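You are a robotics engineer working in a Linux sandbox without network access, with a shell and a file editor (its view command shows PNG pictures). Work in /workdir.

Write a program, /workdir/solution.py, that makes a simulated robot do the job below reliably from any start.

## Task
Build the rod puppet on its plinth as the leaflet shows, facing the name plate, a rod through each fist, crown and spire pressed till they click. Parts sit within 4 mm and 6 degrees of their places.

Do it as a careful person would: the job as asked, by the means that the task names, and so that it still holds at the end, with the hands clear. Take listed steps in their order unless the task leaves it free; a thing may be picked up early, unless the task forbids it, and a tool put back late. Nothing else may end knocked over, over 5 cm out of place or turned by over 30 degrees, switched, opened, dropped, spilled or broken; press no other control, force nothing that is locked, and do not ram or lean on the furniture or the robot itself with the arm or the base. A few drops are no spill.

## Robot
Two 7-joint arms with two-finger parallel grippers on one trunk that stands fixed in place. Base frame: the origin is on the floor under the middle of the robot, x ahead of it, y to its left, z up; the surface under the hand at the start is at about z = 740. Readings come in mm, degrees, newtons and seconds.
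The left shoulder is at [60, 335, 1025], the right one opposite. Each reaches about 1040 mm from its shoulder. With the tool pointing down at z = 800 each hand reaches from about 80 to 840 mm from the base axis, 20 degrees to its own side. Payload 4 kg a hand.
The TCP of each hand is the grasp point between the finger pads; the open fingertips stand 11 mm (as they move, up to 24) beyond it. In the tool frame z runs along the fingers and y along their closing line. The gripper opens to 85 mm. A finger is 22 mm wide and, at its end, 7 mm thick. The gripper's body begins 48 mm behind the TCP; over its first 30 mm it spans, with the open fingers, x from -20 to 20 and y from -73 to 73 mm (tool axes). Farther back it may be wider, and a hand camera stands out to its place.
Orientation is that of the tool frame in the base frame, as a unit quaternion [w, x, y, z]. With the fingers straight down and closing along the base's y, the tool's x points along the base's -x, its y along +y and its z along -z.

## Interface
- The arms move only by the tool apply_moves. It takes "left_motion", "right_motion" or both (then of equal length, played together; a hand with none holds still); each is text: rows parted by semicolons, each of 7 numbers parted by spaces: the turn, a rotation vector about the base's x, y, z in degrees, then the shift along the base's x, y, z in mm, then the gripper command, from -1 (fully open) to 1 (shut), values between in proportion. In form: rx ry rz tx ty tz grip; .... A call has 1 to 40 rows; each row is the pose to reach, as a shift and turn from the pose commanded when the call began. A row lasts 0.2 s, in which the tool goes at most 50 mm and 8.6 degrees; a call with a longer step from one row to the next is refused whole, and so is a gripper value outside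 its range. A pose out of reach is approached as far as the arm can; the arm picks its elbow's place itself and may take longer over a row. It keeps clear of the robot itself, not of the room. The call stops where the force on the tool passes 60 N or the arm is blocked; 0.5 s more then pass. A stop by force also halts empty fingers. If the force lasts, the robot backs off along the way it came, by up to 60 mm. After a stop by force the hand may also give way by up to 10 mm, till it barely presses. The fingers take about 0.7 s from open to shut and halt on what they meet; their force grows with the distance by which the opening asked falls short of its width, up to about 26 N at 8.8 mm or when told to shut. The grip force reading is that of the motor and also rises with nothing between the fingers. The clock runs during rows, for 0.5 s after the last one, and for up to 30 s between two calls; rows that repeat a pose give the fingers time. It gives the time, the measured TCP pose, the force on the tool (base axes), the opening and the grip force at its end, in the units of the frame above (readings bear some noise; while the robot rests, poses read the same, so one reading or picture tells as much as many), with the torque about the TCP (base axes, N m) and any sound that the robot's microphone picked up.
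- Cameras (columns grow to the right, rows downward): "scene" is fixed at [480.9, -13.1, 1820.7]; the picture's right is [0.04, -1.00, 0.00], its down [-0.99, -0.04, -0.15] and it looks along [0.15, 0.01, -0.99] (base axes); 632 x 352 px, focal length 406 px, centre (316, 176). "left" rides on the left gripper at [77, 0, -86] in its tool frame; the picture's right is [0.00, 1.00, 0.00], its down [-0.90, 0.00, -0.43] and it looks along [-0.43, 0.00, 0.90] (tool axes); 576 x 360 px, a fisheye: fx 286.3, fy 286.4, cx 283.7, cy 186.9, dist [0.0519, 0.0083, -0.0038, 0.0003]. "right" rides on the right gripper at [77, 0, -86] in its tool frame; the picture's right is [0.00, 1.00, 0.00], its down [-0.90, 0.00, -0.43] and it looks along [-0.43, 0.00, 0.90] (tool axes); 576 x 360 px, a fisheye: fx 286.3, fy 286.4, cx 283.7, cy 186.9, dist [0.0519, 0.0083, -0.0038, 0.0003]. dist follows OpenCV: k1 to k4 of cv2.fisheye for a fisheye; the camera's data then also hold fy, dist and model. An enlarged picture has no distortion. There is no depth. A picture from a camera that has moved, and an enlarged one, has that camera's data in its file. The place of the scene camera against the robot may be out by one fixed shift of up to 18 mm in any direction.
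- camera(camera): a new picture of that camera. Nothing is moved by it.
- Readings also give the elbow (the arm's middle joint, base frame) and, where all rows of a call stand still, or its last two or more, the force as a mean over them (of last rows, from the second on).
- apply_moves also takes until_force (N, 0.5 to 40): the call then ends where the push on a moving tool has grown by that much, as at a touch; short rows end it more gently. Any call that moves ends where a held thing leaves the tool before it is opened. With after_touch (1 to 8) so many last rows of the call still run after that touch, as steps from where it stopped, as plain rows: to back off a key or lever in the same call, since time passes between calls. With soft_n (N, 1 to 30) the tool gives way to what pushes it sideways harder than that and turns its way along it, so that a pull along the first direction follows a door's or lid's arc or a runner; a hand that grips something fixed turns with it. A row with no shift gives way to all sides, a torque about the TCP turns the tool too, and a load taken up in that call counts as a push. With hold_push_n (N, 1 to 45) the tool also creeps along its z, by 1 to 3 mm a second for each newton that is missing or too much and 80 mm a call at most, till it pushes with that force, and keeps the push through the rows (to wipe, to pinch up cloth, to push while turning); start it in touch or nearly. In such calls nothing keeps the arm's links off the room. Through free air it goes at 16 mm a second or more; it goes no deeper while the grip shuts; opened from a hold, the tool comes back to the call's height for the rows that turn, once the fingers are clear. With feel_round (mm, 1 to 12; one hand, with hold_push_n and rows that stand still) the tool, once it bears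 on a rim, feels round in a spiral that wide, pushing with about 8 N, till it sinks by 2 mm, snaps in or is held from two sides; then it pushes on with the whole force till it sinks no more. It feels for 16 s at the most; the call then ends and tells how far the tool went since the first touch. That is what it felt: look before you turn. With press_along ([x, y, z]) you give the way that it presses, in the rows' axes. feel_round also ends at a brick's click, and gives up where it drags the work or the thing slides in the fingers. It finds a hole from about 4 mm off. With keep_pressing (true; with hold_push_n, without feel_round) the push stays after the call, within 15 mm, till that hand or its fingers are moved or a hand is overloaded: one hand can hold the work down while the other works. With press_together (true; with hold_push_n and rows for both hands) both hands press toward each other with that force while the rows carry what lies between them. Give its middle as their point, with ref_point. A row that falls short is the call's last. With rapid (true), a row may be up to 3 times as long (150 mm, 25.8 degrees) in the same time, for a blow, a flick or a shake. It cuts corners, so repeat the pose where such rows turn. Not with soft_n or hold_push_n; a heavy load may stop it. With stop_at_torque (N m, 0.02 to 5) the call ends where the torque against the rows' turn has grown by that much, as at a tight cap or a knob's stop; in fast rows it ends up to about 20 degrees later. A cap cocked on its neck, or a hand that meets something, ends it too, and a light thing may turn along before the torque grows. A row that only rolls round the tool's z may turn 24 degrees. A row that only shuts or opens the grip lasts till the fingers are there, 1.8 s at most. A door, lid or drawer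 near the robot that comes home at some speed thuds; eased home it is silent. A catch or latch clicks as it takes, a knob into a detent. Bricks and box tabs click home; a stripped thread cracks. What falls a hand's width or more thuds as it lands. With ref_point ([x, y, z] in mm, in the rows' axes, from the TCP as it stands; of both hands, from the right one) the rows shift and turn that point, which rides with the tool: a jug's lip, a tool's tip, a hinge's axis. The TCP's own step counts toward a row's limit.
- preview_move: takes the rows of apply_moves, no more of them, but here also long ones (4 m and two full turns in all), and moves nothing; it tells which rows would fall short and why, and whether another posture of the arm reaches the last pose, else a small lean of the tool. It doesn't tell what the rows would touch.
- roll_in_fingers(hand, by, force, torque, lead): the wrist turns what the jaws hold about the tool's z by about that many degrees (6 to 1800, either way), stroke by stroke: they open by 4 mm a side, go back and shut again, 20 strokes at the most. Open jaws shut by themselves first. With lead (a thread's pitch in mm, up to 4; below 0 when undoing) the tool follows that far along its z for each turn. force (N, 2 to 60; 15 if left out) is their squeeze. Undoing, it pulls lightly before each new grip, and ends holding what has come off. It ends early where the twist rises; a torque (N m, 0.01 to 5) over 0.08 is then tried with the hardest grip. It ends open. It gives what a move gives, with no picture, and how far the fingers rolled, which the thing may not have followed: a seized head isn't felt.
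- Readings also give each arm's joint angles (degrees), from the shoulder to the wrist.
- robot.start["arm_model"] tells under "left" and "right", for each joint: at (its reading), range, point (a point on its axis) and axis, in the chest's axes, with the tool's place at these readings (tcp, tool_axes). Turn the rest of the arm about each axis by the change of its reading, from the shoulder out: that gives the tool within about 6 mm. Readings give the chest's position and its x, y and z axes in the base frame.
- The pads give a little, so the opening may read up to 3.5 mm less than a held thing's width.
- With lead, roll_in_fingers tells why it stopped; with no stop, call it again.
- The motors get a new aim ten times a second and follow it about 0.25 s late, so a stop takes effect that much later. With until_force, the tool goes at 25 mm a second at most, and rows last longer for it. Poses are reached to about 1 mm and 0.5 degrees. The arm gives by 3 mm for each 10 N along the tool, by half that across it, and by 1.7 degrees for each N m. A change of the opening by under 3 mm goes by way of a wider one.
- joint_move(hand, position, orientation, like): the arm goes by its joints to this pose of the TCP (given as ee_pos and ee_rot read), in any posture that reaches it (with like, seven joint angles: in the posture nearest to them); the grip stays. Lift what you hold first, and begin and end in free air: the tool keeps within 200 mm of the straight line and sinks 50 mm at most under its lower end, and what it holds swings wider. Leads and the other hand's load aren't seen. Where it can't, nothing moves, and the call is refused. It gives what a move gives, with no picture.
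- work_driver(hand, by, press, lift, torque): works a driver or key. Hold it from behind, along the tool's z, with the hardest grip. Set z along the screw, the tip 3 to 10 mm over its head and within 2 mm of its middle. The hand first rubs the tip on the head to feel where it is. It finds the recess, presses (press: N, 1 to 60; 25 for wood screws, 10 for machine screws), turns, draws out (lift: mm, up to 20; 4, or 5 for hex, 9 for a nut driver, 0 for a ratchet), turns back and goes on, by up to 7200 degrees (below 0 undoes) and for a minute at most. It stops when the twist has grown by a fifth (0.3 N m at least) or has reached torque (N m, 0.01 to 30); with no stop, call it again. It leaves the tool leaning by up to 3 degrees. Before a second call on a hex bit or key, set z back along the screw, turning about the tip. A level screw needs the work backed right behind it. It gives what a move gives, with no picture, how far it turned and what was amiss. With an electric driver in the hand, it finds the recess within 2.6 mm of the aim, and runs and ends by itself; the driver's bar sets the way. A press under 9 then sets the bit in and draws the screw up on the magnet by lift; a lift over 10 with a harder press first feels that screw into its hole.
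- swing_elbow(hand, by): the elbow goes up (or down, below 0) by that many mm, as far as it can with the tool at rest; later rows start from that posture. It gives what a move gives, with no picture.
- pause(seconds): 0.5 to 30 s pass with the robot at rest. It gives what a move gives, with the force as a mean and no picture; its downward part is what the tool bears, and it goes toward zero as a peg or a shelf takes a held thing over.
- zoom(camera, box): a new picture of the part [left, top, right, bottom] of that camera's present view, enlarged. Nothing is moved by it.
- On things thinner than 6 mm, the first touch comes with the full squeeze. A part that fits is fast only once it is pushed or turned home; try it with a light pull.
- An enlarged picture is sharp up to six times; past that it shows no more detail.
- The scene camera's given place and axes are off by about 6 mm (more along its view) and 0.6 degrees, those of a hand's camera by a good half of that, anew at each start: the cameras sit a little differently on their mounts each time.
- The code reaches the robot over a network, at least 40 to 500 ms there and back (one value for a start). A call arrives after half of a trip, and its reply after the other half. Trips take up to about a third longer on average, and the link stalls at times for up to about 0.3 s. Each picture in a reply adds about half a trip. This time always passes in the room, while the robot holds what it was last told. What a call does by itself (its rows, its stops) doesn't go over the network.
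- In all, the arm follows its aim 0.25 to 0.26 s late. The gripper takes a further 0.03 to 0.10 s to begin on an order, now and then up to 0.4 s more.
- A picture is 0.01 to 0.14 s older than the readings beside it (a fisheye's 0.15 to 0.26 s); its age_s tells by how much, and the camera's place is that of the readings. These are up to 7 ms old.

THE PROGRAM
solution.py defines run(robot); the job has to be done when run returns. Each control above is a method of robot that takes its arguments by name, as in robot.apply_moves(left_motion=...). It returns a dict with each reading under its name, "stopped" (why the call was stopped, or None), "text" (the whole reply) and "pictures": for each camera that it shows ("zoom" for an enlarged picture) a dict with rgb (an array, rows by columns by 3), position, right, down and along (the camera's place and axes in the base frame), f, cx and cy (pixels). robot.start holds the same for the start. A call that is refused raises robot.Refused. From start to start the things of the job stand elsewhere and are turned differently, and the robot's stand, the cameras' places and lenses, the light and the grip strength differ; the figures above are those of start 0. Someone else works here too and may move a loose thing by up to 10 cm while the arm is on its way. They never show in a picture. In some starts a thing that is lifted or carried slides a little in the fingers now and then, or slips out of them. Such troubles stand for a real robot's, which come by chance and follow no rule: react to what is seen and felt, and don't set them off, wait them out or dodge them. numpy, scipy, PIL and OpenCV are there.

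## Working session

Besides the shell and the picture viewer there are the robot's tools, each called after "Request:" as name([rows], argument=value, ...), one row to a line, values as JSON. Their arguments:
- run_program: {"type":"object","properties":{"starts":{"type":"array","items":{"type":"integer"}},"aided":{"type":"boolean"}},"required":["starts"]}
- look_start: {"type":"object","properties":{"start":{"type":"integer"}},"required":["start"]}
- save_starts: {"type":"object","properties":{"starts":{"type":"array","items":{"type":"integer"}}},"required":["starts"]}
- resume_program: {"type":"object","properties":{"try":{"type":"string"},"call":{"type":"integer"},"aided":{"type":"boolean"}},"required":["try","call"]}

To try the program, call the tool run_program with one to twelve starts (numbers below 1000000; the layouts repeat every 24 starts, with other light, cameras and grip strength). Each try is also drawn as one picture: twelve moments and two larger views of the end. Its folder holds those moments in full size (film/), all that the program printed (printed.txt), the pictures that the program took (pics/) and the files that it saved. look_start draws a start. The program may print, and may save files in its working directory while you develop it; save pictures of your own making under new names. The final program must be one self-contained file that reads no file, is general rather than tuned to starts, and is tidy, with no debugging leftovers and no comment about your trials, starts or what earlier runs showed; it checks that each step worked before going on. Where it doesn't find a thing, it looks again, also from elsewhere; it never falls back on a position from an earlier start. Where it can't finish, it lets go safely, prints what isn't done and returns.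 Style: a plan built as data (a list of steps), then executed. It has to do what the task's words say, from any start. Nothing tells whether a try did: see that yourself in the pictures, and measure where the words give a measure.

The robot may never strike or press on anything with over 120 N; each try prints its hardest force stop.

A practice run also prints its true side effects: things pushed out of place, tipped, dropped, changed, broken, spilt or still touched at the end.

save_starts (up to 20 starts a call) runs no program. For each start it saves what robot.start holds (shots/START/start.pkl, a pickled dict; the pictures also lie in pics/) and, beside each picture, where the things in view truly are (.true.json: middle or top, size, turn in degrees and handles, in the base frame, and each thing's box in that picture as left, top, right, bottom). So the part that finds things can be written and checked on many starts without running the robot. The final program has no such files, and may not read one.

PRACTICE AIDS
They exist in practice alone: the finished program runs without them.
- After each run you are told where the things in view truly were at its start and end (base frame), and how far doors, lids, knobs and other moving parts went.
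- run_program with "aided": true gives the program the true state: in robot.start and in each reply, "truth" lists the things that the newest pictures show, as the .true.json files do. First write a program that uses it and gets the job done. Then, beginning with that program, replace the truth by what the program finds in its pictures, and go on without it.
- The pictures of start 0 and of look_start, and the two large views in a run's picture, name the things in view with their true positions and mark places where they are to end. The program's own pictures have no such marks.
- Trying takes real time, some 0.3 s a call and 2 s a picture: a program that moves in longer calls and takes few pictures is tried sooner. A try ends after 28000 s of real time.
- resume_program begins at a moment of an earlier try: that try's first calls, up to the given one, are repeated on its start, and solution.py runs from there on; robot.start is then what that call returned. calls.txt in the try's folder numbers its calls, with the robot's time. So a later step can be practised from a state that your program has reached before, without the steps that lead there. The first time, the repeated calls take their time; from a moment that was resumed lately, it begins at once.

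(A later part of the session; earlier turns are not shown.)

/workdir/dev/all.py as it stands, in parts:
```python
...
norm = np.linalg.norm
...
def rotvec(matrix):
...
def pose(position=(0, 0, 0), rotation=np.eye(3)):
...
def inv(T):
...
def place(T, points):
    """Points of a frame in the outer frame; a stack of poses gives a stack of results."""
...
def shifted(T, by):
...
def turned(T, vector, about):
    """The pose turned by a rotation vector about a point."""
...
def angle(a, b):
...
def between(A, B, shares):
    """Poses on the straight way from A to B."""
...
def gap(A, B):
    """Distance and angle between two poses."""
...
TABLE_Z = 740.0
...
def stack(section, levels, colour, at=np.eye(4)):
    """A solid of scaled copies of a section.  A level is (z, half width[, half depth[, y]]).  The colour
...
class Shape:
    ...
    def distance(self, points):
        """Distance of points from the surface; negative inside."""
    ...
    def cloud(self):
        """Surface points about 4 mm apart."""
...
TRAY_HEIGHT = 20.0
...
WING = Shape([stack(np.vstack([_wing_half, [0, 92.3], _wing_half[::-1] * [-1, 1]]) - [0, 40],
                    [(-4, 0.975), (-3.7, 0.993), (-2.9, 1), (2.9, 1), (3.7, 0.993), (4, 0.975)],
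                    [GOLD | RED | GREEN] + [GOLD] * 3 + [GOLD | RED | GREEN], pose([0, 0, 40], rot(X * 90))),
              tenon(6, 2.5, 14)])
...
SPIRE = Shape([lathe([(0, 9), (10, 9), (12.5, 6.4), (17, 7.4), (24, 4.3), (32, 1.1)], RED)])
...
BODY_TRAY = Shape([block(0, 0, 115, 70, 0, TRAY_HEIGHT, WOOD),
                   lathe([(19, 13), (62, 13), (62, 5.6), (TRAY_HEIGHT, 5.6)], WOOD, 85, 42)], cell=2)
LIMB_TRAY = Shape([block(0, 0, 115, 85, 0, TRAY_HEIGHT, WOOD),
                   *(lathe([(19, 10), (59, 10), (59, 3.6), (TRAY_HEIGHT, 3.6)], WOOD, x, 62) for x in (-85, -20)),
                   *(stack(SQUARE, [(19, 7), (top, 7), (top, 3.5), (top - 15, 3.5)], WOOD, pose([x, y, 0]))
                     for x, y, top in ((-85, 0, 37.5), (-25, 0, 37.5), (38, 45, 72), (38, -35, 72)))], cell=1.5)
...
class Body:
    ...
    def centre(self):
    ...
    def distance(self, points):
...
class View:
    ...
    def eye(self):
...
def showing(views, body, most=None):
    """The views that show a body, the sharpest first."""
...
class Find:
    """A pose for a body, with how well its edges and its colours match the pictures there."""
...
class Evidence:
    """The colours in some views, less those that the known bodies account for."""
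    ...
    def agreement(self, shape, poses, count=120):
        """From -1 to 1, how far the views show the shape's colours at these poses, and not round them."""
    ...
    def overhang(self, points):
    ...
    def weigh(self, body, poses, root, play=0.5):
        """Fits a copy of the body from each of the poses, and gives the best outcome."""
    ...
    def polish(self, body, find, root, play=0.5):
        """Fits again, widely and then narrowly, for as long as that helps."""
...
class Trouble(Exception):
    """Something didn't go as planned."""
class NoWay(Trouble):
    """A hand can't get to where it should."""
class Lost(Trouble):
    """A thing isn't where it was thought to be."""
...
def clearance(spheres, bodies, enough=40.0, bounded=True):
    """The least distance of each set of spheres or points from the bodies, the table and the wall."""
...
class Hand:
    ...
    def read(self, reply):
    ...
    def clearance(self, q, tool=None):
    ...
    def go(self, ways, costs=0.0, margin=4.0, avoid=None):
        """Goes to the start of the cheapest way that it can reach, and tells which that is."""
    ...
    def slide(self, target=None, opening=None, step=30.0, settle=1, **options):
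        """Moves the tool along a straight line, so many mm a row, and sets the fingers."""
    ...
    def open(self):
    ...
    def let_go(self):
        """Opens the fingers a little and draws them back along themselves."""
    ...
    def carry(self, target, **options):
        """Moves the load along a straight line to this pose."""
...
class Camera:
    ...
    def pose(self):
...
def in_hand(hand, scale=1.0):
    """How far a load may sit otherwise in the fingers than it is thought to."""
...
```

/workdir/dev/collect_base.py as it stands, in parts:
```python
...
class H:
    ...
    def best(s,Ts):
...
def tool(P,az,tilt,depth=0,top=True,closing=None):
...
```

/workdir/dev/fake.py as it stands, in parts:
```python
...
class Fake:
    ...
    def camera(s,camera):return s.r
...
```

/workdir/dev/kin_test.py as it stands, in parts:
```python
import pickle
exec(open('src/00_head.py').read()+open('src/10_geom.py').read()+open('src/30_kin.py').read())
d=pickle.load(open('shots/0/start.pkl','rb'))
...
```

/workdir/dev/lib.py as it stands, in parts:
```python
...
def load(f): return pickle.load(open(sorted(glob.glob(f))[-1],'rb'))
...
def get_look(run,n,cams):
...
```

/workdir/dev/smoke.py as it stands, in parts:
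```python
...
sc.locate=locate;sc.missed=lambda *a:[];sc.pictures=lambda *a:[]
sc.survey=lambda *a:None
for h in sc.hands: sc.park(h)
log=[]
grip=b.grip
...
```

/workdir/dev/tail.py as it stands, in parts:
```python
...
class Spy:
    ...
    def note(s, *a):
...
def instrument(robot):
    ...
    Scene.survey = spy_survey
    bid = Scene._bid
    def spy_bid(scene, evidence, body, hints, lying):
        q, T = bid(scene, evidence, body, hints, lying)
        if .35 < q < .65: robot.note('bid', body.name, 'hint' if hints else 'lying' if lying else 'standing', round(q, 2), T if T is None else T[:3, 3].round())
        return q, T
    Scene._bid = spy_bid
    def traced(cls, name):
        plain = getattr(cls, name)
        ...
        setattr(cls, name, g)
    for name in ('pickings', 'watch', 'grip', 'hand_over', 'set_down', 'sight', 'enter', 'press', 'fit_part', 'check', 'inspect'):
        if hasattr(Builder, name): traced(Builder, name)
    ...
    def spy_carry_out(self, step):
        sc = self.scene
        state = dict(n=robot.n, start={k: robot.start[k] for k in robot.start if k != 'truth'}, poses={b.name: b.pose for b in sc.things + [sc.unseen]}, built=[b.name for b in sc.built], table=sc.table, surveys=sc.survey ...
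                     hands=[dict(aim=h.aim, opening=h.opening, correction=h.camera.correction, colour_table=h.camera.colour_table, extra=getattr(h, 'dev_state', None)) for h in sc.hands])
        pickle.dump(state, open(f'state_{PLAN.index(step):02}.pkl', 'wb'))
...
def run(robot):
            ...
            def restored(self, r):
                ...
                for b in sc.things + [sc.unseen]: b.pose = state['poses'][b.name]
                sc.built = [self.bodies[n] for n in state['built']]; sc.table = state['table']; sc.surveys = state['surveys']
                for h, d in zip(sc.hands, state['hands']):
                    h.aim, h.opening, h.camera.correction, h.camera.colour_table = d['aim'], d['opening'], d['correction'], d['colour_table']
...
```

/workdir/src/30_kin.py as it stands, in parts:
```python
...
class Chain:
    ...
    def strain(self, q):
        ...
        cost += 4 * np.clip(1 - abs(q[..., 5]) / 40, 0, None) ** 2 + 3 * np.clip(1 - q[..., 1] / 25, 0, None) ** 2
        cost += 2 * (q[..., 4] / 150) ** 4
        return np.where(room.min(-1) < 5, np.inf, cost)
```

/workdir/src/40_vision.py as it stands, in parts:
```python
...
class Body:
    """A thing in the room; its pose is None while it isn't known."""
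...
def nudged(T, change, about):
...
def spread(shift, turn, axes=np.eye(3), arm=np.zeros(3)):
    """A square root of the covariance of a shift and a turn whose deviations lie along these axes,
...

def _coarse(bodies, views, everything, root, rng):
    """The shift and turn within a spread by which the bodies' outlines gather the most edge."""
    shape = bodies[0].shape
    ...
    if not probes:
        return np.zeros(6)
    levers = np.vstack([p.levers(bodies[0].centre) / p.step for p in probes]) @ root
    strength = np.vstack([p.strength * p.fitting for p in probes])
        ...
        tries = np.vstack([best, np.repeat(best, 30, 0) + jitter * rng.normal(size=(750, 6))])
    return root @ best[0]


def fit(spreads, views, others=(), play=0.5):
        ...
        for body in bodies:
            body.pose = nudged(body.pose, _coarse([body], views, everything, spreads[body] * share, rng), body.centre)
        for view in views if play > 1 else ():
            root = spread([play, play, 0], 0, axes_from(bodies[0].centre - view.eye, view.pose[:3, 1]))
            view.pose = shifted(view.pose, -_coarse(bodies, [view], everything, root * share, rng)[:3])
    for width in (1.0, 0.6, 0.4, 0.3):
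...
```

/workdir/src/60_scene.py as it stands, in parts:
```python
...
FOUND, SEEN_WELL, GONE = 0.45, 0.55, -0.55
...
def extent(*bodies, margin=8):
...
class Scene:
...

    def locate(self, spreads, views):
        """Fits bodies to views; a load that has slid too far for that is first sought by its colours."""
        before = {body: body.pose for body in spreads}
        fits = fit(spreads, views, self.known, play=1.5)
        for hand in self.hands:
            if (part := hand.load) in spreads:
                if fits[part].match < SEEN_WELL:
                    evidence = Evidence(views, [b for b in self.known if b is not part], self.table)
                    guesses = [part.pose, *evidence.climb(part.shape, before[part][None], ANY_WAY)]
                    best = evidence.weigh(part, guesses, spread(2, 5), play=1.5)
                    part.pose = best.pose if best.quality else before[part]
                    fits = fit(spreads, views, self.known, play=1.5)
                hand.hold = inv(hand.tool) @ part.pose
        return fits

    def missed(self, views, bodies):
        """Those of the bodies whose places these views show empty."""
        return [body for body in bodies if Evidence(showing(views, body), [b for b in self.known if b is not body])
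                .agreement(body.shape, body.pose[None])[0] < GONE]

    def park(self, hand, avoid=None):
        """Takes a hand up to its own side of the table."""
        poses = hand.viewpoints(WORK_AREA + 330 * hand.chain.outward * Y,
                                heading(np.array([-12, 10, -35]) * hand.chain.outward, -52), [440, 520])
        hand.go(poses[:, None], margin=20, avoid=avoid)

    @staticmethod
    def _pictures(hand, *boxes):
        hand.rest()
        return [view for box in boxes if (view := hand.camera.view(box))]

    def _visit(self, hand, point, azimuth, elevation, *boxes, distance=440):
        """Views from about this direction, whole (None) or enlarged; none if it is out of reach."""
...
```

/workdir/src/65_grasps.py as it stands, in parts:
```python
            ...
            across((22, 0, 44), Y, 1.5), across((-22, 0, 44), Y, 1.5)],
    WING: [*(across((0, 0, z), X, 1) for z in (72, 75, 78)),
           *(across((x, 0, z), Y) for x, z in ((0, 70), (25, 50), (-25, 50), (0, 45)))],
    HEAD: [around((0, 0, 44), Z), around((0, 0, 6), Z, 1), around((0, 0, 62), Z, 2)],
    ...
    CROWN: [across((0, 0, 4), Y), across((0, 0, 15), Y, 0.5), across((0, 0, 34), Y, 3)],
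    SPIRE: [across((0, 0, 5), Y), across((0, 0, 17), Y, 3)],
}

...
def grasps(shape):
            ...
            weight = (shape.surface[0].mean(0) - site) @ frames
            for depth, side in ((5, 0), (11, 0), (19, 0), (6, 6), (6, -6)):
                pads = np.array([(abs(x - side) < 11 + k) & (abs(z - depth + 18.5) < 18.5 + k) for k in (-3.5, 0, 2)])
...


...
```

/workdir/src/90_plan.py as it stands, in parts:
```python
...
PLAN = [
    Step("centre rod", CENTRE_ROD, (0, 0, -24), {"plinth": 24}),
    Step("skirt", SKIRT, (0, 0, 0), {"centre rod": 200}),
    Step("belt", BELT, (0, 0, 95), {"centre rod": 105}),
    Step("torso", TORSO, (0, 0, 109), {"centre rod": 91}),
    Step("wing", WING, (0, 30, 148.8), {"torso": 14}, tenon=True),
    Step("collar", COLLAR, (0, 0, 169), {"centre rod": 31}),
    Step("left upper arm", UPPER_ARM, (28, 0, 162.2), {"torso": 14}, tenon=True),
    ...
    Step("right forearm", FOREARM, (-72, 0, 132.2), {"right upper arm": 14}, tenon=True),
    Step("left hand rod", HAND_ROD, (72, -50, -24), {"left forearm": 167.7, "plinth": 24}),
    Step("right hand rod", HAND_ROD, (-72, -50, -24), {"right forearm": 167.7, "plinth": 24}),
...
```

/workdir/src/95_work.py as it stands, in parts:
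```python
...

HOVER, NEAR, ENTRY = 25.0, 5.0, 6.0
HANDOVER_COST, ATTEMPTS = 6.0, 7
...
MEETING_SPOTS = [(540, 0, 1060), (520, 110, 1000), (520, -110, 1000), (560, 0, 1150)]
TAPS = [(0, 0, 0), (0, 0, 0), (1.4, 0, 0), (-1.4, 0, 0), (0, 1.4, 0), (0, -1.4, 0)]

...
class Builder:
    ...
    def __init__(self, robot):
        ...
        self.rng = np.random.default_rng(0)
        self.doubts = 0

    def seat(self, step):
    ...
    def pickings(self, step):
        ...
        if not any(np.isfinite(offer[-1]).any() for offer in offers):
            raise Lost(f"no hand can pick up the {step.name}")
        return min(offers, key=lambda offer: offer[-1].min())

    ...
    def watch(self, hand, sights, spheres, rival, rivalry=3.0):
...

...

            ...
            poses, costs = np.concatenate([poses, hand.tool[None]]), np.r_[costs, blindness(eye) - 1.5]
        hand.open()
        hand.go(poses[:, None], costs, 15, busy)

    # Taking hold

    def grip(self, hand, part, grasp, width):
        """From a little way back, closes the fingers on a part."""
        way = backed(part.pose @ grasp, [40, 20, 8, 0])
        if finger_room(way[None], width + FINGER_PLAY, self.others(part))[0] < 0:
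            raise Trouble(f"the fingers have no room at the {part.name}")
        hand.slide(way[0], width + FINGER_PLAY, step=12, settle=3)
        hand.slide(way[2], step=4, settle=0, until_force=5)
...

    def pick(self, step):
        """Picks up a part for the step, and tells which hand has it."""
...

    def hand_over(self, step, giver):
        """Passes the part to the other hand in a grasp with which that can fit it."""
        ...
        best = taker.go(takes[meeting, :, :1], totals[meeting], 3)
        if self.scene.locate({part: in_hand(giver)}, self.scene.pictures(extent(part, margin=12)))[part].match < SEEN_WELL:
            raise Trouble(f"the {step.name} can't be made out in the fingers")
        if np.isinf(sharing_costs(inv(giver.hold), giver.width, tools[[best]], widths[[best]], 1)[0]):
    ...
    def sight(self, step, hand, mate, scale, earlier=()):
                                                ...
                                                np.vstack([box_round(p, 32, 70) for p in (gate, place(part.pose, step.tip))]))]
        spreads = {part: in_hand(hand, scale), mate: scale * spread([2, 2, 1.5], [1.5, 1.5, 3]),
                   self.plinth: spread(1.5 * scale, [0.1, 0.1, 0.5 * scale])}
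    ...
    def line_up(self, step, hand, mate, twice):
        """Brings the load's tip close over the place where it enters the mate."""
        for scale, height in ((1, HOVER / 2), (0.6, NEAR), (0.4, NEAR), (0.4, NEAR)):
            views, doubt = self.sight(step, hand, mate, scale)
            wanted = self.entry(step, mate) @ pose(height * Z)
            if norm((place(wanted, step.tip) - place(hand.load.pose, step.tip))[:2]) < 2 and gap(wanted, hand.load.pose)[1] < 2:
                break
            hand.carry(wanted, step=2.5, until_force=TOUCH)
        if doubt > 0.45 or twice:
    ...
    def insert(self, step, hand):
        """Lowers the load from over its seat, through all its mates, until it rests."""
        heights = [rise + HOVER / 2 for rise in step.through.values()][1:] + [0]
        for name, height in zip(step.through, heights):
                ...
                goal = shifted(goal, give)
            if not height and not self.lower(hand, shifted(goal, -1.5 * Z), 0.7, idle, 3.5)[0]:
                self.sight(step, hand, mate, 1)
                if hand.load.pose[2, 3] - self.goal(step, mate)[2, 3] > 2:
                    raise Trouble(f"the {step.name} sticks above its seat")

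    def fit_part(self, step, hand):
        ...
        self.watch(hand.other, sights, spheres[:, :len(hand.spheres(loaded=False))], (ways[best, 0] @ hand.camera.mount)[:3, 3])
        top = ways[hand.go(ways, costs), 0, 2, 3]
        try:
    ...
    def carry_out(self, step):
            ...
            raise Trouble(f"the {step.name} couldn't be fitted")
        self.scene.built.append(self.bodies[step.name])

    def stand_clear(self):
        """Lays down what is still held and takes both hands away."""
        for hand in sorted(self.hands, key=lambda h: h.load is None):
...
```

```bash
cd /workdir; python3 - <<'E'
def sub(p,a,b,n=1):
    s=open(p).read();assert s.count(a)>=1,(p,a);open(p,'w').write(s.replace(a,b) if n==0 else s.replace(a,b,n))
# reach margin
sub('src/30_kin.py',"        cost += 2 * (q[..., 4] / 150) ** 4\n","        cost += 2 * (q[..., 4] / 150) ** 4 + 8 * np.clip(1 - q[..., 3] / 45, 0, None) ** 2\n")
# grasps
sub('src/65_grasps.py',"""    WING: [*(across((0, 0, z), X, 1) for z in (72, 75, 78)),
           *(across((x, 0, z), Y) for x, z in ((0, 70), (25, 50), (-25, 50), (0, 45)))],""","""    WING: [across((0, 0, -8), X, 4), *(across((x, 0, z), Y) for x, z in ((0, 72), (27, 48), (-27, 48), (0, 45)))],""")
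sub('src/65_grasps.py',"""    SPIRE: [across((0, 0, 5), Y), across((0, 0, 17), Y, 3)],
""","""    SPIRE: [across((0, 0, 5), Y), across((0, 0, 7), Y), across((0, 0, 9.3), Y), across((0, 0, 17), Y, 3)],
    BODY_TRAY: [around((85, 42, 48), Z)],
""")
sub('src/65_grasps.py',"((5, 0), (11, 0), (19, 0), (6, 6), (6, -6))","((3, 0), (5, 0), (11, 0), (19, 0), (6, 6), (6, -6))")
# plan heights
sub('src/90_plan.py','(0, 0, -24), {"plinth": 24}','(0, 0, -25), {"plinth": 25}')
for a,b in (('"centre rod": 200','"centre rod": 199'),('"centre rod": 105','"centre rod": 104'),('"centre rod": 91','"centre rod": 90'),('"centre rod": 31','"centre rod": 30'),('"centre rod": 20','"centre rod": 19')): sub('src/90_plan.py',a+'}',b+'}')
sub('src/90_plan.py','-50, -24)','-50, -25)',0);sub('src/90_plan.py','167.7, "plinth": 24','168.7, "plinth": 25',0)
# scene
s=open('src/60_scene.py').read()
a=s.index("    def locate(");b=s.index("    def park(")
s=s[:a]+'''    def locate(self, spreads, views):
        return fit(spreads, views, self.known, play=1.5)

    def seek_load(self, hand, views):
        """Finds a load anew that may have slid down between the pads, or swung about them."""
        part, (tcp, closing) = hand.load, hand.tool[:3, [3, 1]].T
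        down = closing * closing[2] - Z
        seeds = [shifted(turned(part.pose, closing * turn, tcp), down * drop)
                 for drop in (0, 10, 20, 30) for turn in (0, -18, 18, -36, 36)]
        root = spread([4, 1, 4], [2, 6, 2], hand.tool[:3, :3], part.centre - tcp)
        others, rng, scored = [b for b in self.known if b is not part], np.random.default_rng(0), []
        for seed in seeds:
            trial = Body(part.name, part.shape, seed)
            change, score = coarse_fit([trial], views, [trial, *others], root, rng)
            scored.append((score, nudged(seed, change, trial.centre)))
        evidence = Evidence(views, others, self.table)
        poses = [T for _, T in sorted(scored, key=lambda pair: -pair[0])[:3]]
        stayed, moved = (evidence.weigh(part, some, root / 2, 1.5) for some in ([part.pose], poses))
        if moved.quality > stayed.quality + 0.02:
            part.pose = moved.pose

    def missed(self, views, bodies):
        """Those of the bodies whose places these views show empty."""
        def gone(body):
            evidence = Evidence(showing(views, body), [b for b in self.known if b is not body])
            trial = Body(body.name, body.shape, body.pose)
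            return (evidence.agreement(body.shape, body.pose[None])[0] < GONE
                    and fit({trial: standing(body.shape)}, evidence.views, evidence.known)[trial].match < 0.7)

        return [body for body in bodies if gone(body)]

'''+s[b:]
open('src/60_scene.py','w').write(s)
sub('src/40_vision.py','def _coarse(bodies, views, everything, root, rng):\n    """The shift and turn within a spread by which the bodies\' outlines gather the most edge."""','def coarse_fit(bodies, views, everything, root, rng):\n    """The shift and turn within a spread by which the bodies\' outlines gather the most edge, and how much."""')
sub('src/40_vision.py',"        return np.zeros(6)\n    levers","        return np.zeros(6), 0.0\n    levers")
sub('src/40_vision.py',"    return root @ best[0]\n","    return root @ best[0], score.max()\n")
sub('src/40_vision.py',"_coarse([body], views, everything, spreads[body] * share, rng), body.centre)","coarse_fit([body], views, everything, spreads[body] * share, rng)[0], body.centre)")
sub('src/40_vision.py',"-_coarse(bodies, [view], everything, root * share, rng)[:3])","-coarse_fit(bodies, [view], everything, root * share, rng)[0][:3])")
E
cat > dev/t21.py <<'E'
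# tries seek_load on recorded looks
from fake import *
def look_scene(run,n):
    run=f'runs/{run}';robot=Fake(int(run.split('start')[1])%24);sc=Scene(robot,[Body(s.name,s.shape) for s in PLAN])
    st=pickle.load(open(sorted(glob.glob(run+'/state_*.pkl'))[-1],'rb'));sc.table=st['table'];cams={h.side:h.camera for h in sc.hands}
    for h,d in zip(sc.hands,st['hands']): h.camera.colour_table=d['colour_table'];h.camera.name=h.side
    V,B,d=get_look(run,n,cams);N={b.name:b for b in sc.things}
    for k,T in d['before'].items(): N[k].pose=T
    for h in sc.hands:
        h.tool=d['tools'][h.side]
        if d['loads'][h.side]: h.load=N[d['loads'][h.side]];h.hold=inv(h.tool)@h.load.pose
    return sc,V,N,d
if __name__=='__main__':
  for run,n in (('016_start3',5),('016_start3',2),('016_start9',2),('016_start9',5),('016_start9',10),('016_start9',14)):
    sc,V,N,d=look_scene(run,n);h=next(h for h in sc.hands if h.load);p=h.load;T0=p.pose;good=d['after'][p.name];c=h.tool[:3,1]
    for drop,turn in ((0,0),(-8,0),(-17,10),(-5,-25)) if (run,n)!=('016_start3',5) else ((0,0),):
        p.pose=shifted(turned(T0,c*turn,h.tool[:3,3]),(c*c[2]-Z)*drop);t=time.time();sc.seek_load(h,V);t=time.time()-t
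        m=sc.locate({p:in_hand(h)},V)[p].match
        print(run,n,p.name,drop,turn,f'{t:.1f}s m={m:.2f}',(p.centre-place(good if (run,n)!=('016_start3',5) else T0,p.shape.centre)).round(1),round(angle(p.pose[:3,2],good[:3,2]),1))
E
python3 dev/t21.py
```

```text
016_start3 5 skirt 0 0 5.1s m=0.89 [ -0.7   6.9 -15.3] 22.2
016_start3 2 centre rod 0 0 3.2s m=0.90 [0.  0.1 0.1] 0.0
016_start3 2 centre rod -8 0 2.4s m=0.90 [0.1 0.3 0.3] 0.0
016_start3 2 centre rod -17 10 3.1s m=0.90 [ 0.3  0.3 -0.2] 0.0
016_start3 2 centre rod -5 -25 2.2s m=0.90 [0.1 0.3 0.2] 0.0
016_start9 2 centre rod 0 0 3.2s m=0.67 [-0.1  0.1  0.1] 0.1
016_start9 2 centre rod -8 0 3.3s m=0.66 [0.  1.  0.4] 0.5
016_start9 2 centre rod -17 10 3.5s m=0.68 [ 0.   0.3 -0.3] 0.1
016_start9 2 centre rod -5 -25 3.7s m=0.68 [ 0.1  0.4 -0.5] 0.1
016_start9 5 skirt 0 0 4.0s m=0.88 [ 0.1 -0.2 -0.6] 0.2
016_start9 5 skirt -8 0 3.9s m=0.88 [ 0.3 -0.2 -0.8] 0.2
016_start9 5 skirt -17 10 3.1s m=0.88 [ 0.2 -0.1 -0.8] 0.2
016_start9 5 skirt -5 -25 3.6s m=0.88 [ 0.3 -0.1 -0.8] 0.2
016_start9 10 belt 0 0 3.7s m=0.84 [-0.1 -0.  -0.1] 0.1
016_start9 10 belt -8 0 3.4s m=0.84 [-0.1 -0.2  0.8] 0.1
016_start9 10 belt -17 10 3.4s m=0.84 [-0.  -0.1 -0.2] 0.1
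016_start9 10 belt -5 -25 3.1s m=0.84 [-0.  -0.1 -0.2] 0.1
016_start9 14 torso 0 0 3.9s m=0.86 [-0.2 -0.   0.4] 0.4
016_start9 14 torso -8 0 3.3s m=0.86 [-0.2 -0.2  0.3] 0.2
016_start9 14 torso -17 10 3.2s m=0.87 [-0.2 -0.2  0.4] 0.4
016_start9 14 torso -5 -25 3.2s m=0.85 [-0.2 -0.3  0.3] 0.3
```

```bash
cd /workdir; python3 - <<'E'
def sub(p,a,b,n=1):
    s=open(p).read();assert s.count(a)>=1,(p,a);open(p,'w').write(s.replace(a,b) if n==0 else s.replace(a,b,n))
sub('src/65_grasps.py',"    BODY_TRAY: [around((85, 42, 48), Z)],\n","    BODY_TRAY: [around((85, 42, 48), Z)],\n    LIMB_TRAY: [around((x, 62, 45), Z) for x in (-85, -20)] + [around((38, y, 58), Z) for y in (45, -35)],\n")
sub('src/60_scene.py','''    def locate(self, spreads, views):
        return fit(spreads, views, self.known, play=1.5)
''','''    def riders(self, tray):
        """The parts that a tray carries."""
        return [b for b in self.loose if b.centre[2] > TABLE_Z + TRAY_HEIGHT + 3
                and np.all(abs(place(inv(tray.pose), b.centre))[:2] < tray.shape.high[:2])]

    def locate(self, spreads, views):
        """Fits bodies to views, and notes how the loads among them sit in the fingers."""
        fits = fit(spreads, views, self.known, play=1.5)
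        for hand in self.hands:
            if hand.load in spreads:
                hand.hold = inv(hand.tool) @ hand.load.pose
        return fits
''')
sub('src/60_scene.py',"            part.pose = moved.pose\n","            part.pose, hand.hold = moved.pose, inv(hand.tool) @ moved.pose\n")
sub('src/60_scene.py','''    @staticmethod
    def _pictures(''','''    def go(self, hand, ways, costs, margin=4.0):
        """Takes a hand to the start of the cheapest way; a free other hand makes room if need be."""
        try:
            return hand.go(ways, costs, margin)
        except NoWay:
            if hand.other.load:
                raise
        self.park(hand.other)
        return hand.go(ways, costs, margin)

    @staticmethod
    def _pictures(''')
p='src/95_work.py'
sub(p,"HOVER, NEAR, ENTRY = 25.0, 5.0, 6.0","HOVER, CLOSE, NEAR, ENTRY = 38.0, 12.0, 5.0, 6.0")
sub(p,"TAPS = [","""TRAY_MOVES = np.array(list(itertools.product((0, -25, -50, -75, -100, -125, 25), (0, -30, 30, -60, 60), (0, -14, 14, -28, 28))))
TAPS = [""")
sub(p,"        self.doubts = 0\n","        self.doubts, self.tray_homes = 0, {}\n")
sub(p,'''            raise Lost(f"no hand can pick up the {step.name}")''','''            raise NoWay(f"no hand can pick up the {step.name}")''')
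sub(p,'''        hand.open()
        hand.go(poses[:, None], costs, 15, busy)
''','''        hand.open()
        for clear_of in (busy, None) if hand.other.load else (busy,):
            with contextlib.suppress(NoWay):
                return hand.go(poses[:, None], costs, 15, busy) if clear_of is busy else self.scene.park(hand, busy)
        if not hand.other.load:
            self.scene.park(hand.other)
            try:
                hand.go(poses[:, None], costs, 15, busy)
            except NoWay:
                self.scene.park(hand, busy)
''')
s=open(p).read()
a=s.index("        hand.open()\n        for clear_of");b=s.index("    # Taking hold")
s=s[:a]+'''        hand.open()
        try:
            self.scene.go(hand, poses[:, None], costs, 15, busy)
        except NoWay:
            self.scene.park(hand, busy)

'''+s[b:]
a=s.index("    def pick(self");b=s.index("    def hand_over(")
s=s[:a]+'''    def take(self, hand, thing, ways, widths, costs):
        """Goes the cheapest of the ways to a thing, looks at it from close by and grips it."""
        hand.open()
        best, spheres = self.best_way(hand, ways, costs)
        site = ways[best, 1, :3, 3]
        self.watch(hand.other, [(thing, site)], spheres, (ways[best, 0] @ hand.camera.mount)[:3, 3])
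        near = [b for b in self.scene.loose if norm((b.centre - site)[:2]) < 230]
        if near and not self.doubts:
            for body in self.scene.missed(self.scene.pictures(extent(*near)), near):
                raise Lost(f"the {body.name} isn't where it was")
        best = self.scene.go(hand, ways, costs)
        grasp, views = inv(thing.pose) @ ways[best, 1], self.scene.pictures(extent(thing, margin=12))
        if (self.scene.locate({thing: spread([2.5, 2.5, 1.5], [2, 2, 3])}, views)[thing].match < SEEN_WELL
                or self.scene.missed(views, [thing])):
            thing.pose = None
            raise Lost(f"the {thing.name} isn't where it was")
        self.grip(hand, thing, grasp, widths[best])

    def pick(self, step):
        """Picks up a part for the step, and tells which hand has it."""
        try:
            hand, found, *ways = self.pickings(step)
        except NoWay:
            self.make_room(step)
            hand, found, *ways = self.pickings(step)
        part = self.bodies[step.name]
        part.pose, found.pose = found.pose, part.pose
        lift = self.lift(step, part)
        self.take(hand, part, *ways)
        hand.slide(shifted(hand.aim, lift * Z), step=6)
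        return hand

    # Sliding a tray

    def make_room(self, step):
        """Slides a tray as little as will let a hand get at a part that stands on it or lies by it."""
        tools, widths, own = grasps(step.shape)
        rows = shortlist(tools, own, 90)
        tools, widths = tools[rows], widths[rows]
        onward = {hand: own[rows] + np.minimum(self.placings(step, hand, tools, widths)[1].min(1), 2 * HANDOVER_COST)
                  for hand in self.hands}
        offers = []
        for part, tray in itertools.product(self.scene.loose, self.scene.trays):
            if part.shape is not step.shape or tray.pose is None or tray.distance(part.centre) > 70:
                continue
            cargo = [tray, *self.scene.riders(tray)]
            for x, y, turn in TRAY_MOVES[1:]:
                move, cost = shifted(turned(np.eye(4), Z * turn, tray.centre), [x, y, 0]), math.hypot(x, y) / 25 + abs(turn) / 14
                if cost + 4 < min((offer[0] for offer in offers), default=np.inf) and self.slides_freely(cargo, move):
                    after = {b: Body(b.name, b.shape, move @ b.pose) if b in cargo else b for b in self.scene.known}
                    cost += self.varied(min(np.min(pick_ways(hand, after[part], LIFT, tools, widths, list(after.values()))[1]
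                                                   .min(1) + onward[hand]) for hand in self.hands))
                    offers += [(cost, tray, move @ tray.pose)] * bool(np.isfinite(cost))
        for _, tray, target in sorted(offers, key=lambda offer: offer[0])[:6]:
            with contextlib.suppress(NoWay):
                self.tray_homes.setdefault(tray, tray.pose)
                return self.slide_tray(tray, target)
        raise Lost(f"no hand can get at the {step.name}")

    def slides_freely(self, cargo, move):
        """Whether a tray and what it carries stay on the table and come no nearer than 8 mm to anything."""
        points, tray = np.vstack([place(body.pose, body.shape.cloud[::2]) for body in cargo]), cargo[0].pose
        way = place(between(tray, move @ tray, [0, 0.25, 0.5, 0.75, 1]) @ inv(tray), points)
        free = clearance(way, self.others(*cargo), 8.0, False)
        return free[1:].min() >= free[0] and Evidence([], [], self.scene.table).overhang(way[-1]).max() < 0

    def slide_tray(self, tray, target):
        """Slides a tray by one of its posts to this pose."""
        cargo, (tools, widths, own) = [tray, *self.scene.riders(tray)], grasps(tray.shape)
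        there, back = (np.stack([backed(T, [BACK_OFF])[:, 0], T, U], 1) for T, U in itertools.permutations([tray.pose @ tools, target @ tools]))
        costs = {hand: self.varied(own) + way_costs(hand, there, [0], [0, 8, 20, 40, BACK_OFF], widths, self.others(tray))
                 + way_costs(hand, back, [0], [0, 8, 20, 40, BACK_OFF], widths, self.others(*cargo)) for hand in self.hands}
        hand = min(costs, key=lambda h: costs[h].min())
        seats = {body: inv(tray.pose) @ body.pose for body in cargo[1:]}
        self.take(hand, tray, there, widths, costs[hand])
        hand.carry(shifted(target, Z * (tray.pose[2, 3] - target[2, 3] + 0.5)), step=3, until_force=15)
        hand.let_go()
        for body, seat in seats.items():
            body.pose = tray.pose @ seat
        evidence = Evidence(self.scene.pictures(extent(*cargo, margin=25)), self.others(*cargo), self.scene.table)
        found = evidence.polish(tray, evidence.weigh(tray, [tray.pose], standing(tray.shape), 1.5), standing(tray.shape), 1.5)
        if found.quality < FOUND:
            raise Lost(f"the {tray.name} can't be made out")
        for body, seat in {**seats, tray: np.eye(4)}.items():
            body.pose = found.pose @ seat

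    def put_trays_back(self):
        for tray, home in self.tray_homes.items():
            if tray.pose is not None and np.any(np.greater(gap(tray.pose, home), (28, 16))):
                if self.slides_freely([tray, *self.scene.riders(tray)], home @ inv(tray.pose)):
                    self.slide_tray(tray, home)

'''+s[b:]
s=s.replace('''        if self.scene.locate({part: in_hand(giver)}, self.scene.pictures(extent(part, margin=12)))[part].match < SEEN_WELL:
''','''        views = self.scene.pictures(extent(part, margin=22))
        self.scene.seek_load(giver, views)
        if self.scene.locate({part: in_hand(giver)}, views)[part].match < SEEN_WELL:
''')
s=s.replace('''        spreads = {part: in_hand(hand, scale), mate''','''        if scale >= 1:
            self.scene.seek_load(hand, views)
        spreads = {part: in_hand(hand, scale), mate''')
s=s.replace("for scale, height in ((1, HOVER / 2), (0.6, NEAR)","for scale, height in ((1, CLOSE), (0.6, NEAR)")
s=s.replace('''            if norm((place(wanted, step.tip) - place(hand.load.pose, step.tip))[:2]) < 2 and gap(wanted, hand.load.pose)[1] < 2:
                break
''','''            miss, turn = place(wanted, step.tip) - place(hand.load.pose, step.tip), gap(wanted, hand.load.pose)[1]
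            if norm(miss[:2]) < 2 and abs(miss[2]) < 15 and turn < 2:
                break
            if turn > 6 and np.isinf(self.placings(step, hand, inv(hand.hold)[None], [hand.width])[1].min()):
                raise Trouble(f"the {step.name} has turned in the fingers")
''')
s=s.replace("hand.carry(wanted, step=2.5, until_force=TOUCH)","hand.carry(wanted, step=3, until_force=TOUCH)")
s=s.replace("heights = [rise + HOVER / 2 for","heights = [rise + CLOSE for")
s=s.replace('''            if not height and not self.lower(hand, shifted(goal, -1.5 * Z), 0.7, idle, 3.5)[0]:
                self.sight(step, hand, mate, 1)
                if hand.load.pose[2, 3] - self.goal(step, mate)[2, 3] > 2:
                    raise Trouble(f"the {step.name} sticks above its seat")
''','''        self.lower(hand, shifted(goal, -4 * Z), 0.7, idle, 5)
        if hand.load.pose[2, 3] - goal[2, 3] > 3:
            self.sight(step, hand, mate, 1)
            if hand.load.pose[2, 3] - self.goal(step, mate)[2, 3] > 3:
                raise Trouble(f"the {step.name} sticks above its seat")
''')
s=s.replace("top = ways[hand.go(ways, costs), 0, 2, 3]","top = ways[self.scene.go(hand, ways, costs), 0, 2, 3]")
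s=s.replace('''        self.scene.built.append(self.bodies[step.name])
''','''        self.scene.built.append(self.bodies[step.name])
        with contextlib.suppress(Trouble, self.robot.Refused):
            self.put_trays_back()
''')
open(p,'w').write(s)
sub('src/60_scene.py','''    def go(self, hand, ways, costs, margin=4.0):''','''    def go(self, hand, ways, costs, margin=4.0, avoid=None):''')
sub('src/60_scene.py','hand.go(ways, costs, margin)','hand.go(ways, costs, margin, avoid)',0)
sub('dev/tail.py',"'check', 'inspect')","'check', 'inspect', 'make_room', 'slide_tray')")
sub('dev/tail.py',"""    bid = Scene._bid
    def spy_bid(scene, evidence, body, hints, lying):
        q, T = bid(scene, evidence, body, hints, lying)
        if .35 < q < .65: robot.note('bid', body.name, 'hint' if hints else 'lying' if lying else 'standing', round(q, 2), T if T is None else T[:3, 3].round())
        return q, T
    Scene._bid = spy_bid
""","""    seek = Scene.seek_load
    def spy_seek(scene, hand, views):
        T = hand.load.pose; seek(scene, hand, views)
        if hand.load.pose is not T: robot.note('SLID', np.round(hand.load.centre - place(T, hand.load.shape.centre), 1), round(gap(T, hand.load.pose)[1]), 'deg')
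    Scene.seek_load = spy_seek
""")
sub('dev/tail.py',"surveys=sc.surveys,\n","surveys=sc.surveys, tray_homes={t.name: T for t, T in self.tray_homes.items()},\n")
sub('dev/tail.py',"sc.surveys = state['surveys']\n","sc.surveys = state['surveys']; self.tray_homes = {self.bodies[n]: T for n, T in state.get('tray_homes', {}).items()}\n")
sub('dev/smoke.py',"sc.survey=lambda *a:None","sc.survey=lambda *a:None;sc.seek_load=lambda *a:None\nEvidence.weigh=lambda s,b,P,*a:Find(1,1,1,P[0])\nst=b.slide_tray\ndef slide(tray,T):log.append(f'TRAY {(T-tray.pose)[:2,3].round()} {rotvec(T[:3,:3]@tray.pose[:3,:3].T)[2]:.0f}');st(tray,T)\nb.slide_tray=slide")
E
cat > /tmp/par.sh <<'E'
#!/bin/bash
# usage: par.sh STEPS starts...
steps=$1; shift; cd /workdir; printf '%s\n' "$@" | xargs -P2 -I{} sh -c "timeout 500 python3 dev/smoke.py {} $steps > /tmp/sm{}.txt 2>&1"; for s in "$@"; do grep -v ^total /tmp/sm$s.txt | sed 's/-0 /0 /g; s/\[ /[/g; s/  */ /g; s/\.\]/]/g'; done
E
chmod +x /tmp/par.sh; cp /tmp/par.sh dev/par.sh; dev/par.sh 4 9 0 3 15 17 13 | cut -c1-330
```

```text
9 wing cpu 9 sim 105 TRAY [0. 0] -28 | l at[88 36 59] z[-0.3 0.4 -0.9] y[-0.9 -0.5 0 ] w26 | r at[19 0 76] z[-0.9 0 -0.5] y[0 1 0] w8 | TRAY [-0. -0] 28 | l at[84 40 52] z[0.3 0.4 -0.9] y[0.9 -0.5 0 ] w26
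0 wing cpu 7 sim 109 TRAY [-25. 30] -28 | l at[90 34 57] z[-0.4 0.6 -0.7] y[-0.9 -0.5 0 ] w26 | r at[43 0 58] z[-0.9 0 -0.5] y[0 1 0] w8 | TRAY [25. -30] 28 | l at[85 36 59] z[0 0.5 -0.9] y[1 0 -0] w26
3 wing cpu 7 sim 83 TRAY [-50. 0] 28 | l at[85 35 59] z[0 0.5 -0.9] y[-1 0 0] w26 | l at[10 0 56] z[0.7 0 -0.7] y[0 -1 -0] w8 | TRAY [50. -0] -28 | l at[85 36 59] z[0 0.5 -0.9] y[-1 0 -0] w26
15 wing cpu 14 sim 102 TRAY [0. -0] 28 | l at[85 33 57] z[0 0.7 -0.7] y[-1 0 0] w26 | l at[-35 0 65] z[0.7 0 -0.7] y[0 -1 -0] w8 | TRAY [0. -0] -28 | l at[82 36 59] z[0.3 0.4 -0.9] y[0.9 -0.5 0 ] w26
17 wing cpu 10 sim 89 l at[-6 0 56] z[0.5 0 -0.9] y[0 -1 0] w8 | r at[-43 0 38] z[1 0 0.3] y[0 -1 0] w8
13 wing cpu 5 sim 51 r at[40 0 62] z[-0.9 0 -0.5] y[0 1 0] w8
```

```bash
cd /workdir; ls; ls src dev; wc -l src/*.py; cat dev/build.sh; cat dev/dev.json
```

```text
__pycache__
dev
pics
runs
shots
solution.py
src
start0
dev:
all.py
base.py
build.sh
collect_base.py
collect_survey.py
colour_feat.pkl
colour_rows.pkl
common.py
dev.json
fake.py
found_15.pkl
found_17.pkl
found_19.pkl
g.py
kin_test.py
lib.py
log.sh
m0.png
m1.png
m1.py
m2.png
m2.py
m3.png
mont.py
ortho.py
par.sh
rect.py
refine.py
replay.py
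show_parts.py
showpart.py
smoke.py
survey_poses.pkl
t.png
t.py
t1.py
t10.py
t11.py
t12.py
t13.py
t14.py
t15.py
t16.py
t17.py
t18.py
t19.py
t2.png
t2.py
t20.py
t21.py
t3.py
t4.py
t5.py
t6.py
t7.py
t8.py
t9.py
t_12.png
t_15.png
t_17.png
t_19.png
tail.py
tile.py
v.py

src:
00_head.py
10_geom.py
20_shapes.py
25_models.py
30_kin.py
40_vision.py
45_search.py
50_room.py
55_hand.py
60_scene.py
65_grasps.py
90_plan.py
95_work.py
    21 src/00_head.py
    85 src/10_geom.py
   170 src/20_shapes.py
   103 src/25_models.py
    76 src/30_kin.py
   363 src/40_vision.py
   180 src/45_search.py
    79 src/50_room.py
   268 src/55_hand.py
   227 src/60_scene.py
   145 src/65_grasps.py
    47 src/90_plan.py
   489 src/95_work.py
  2253 total
#!/bin/bash
# usage: dev/build.sh [tail.py ...]
cd /workdir; cat src/*.py "$@" > solution.py; python3 -m py_compile solution.py && wc -l solution.py
{"attempts":3}
```

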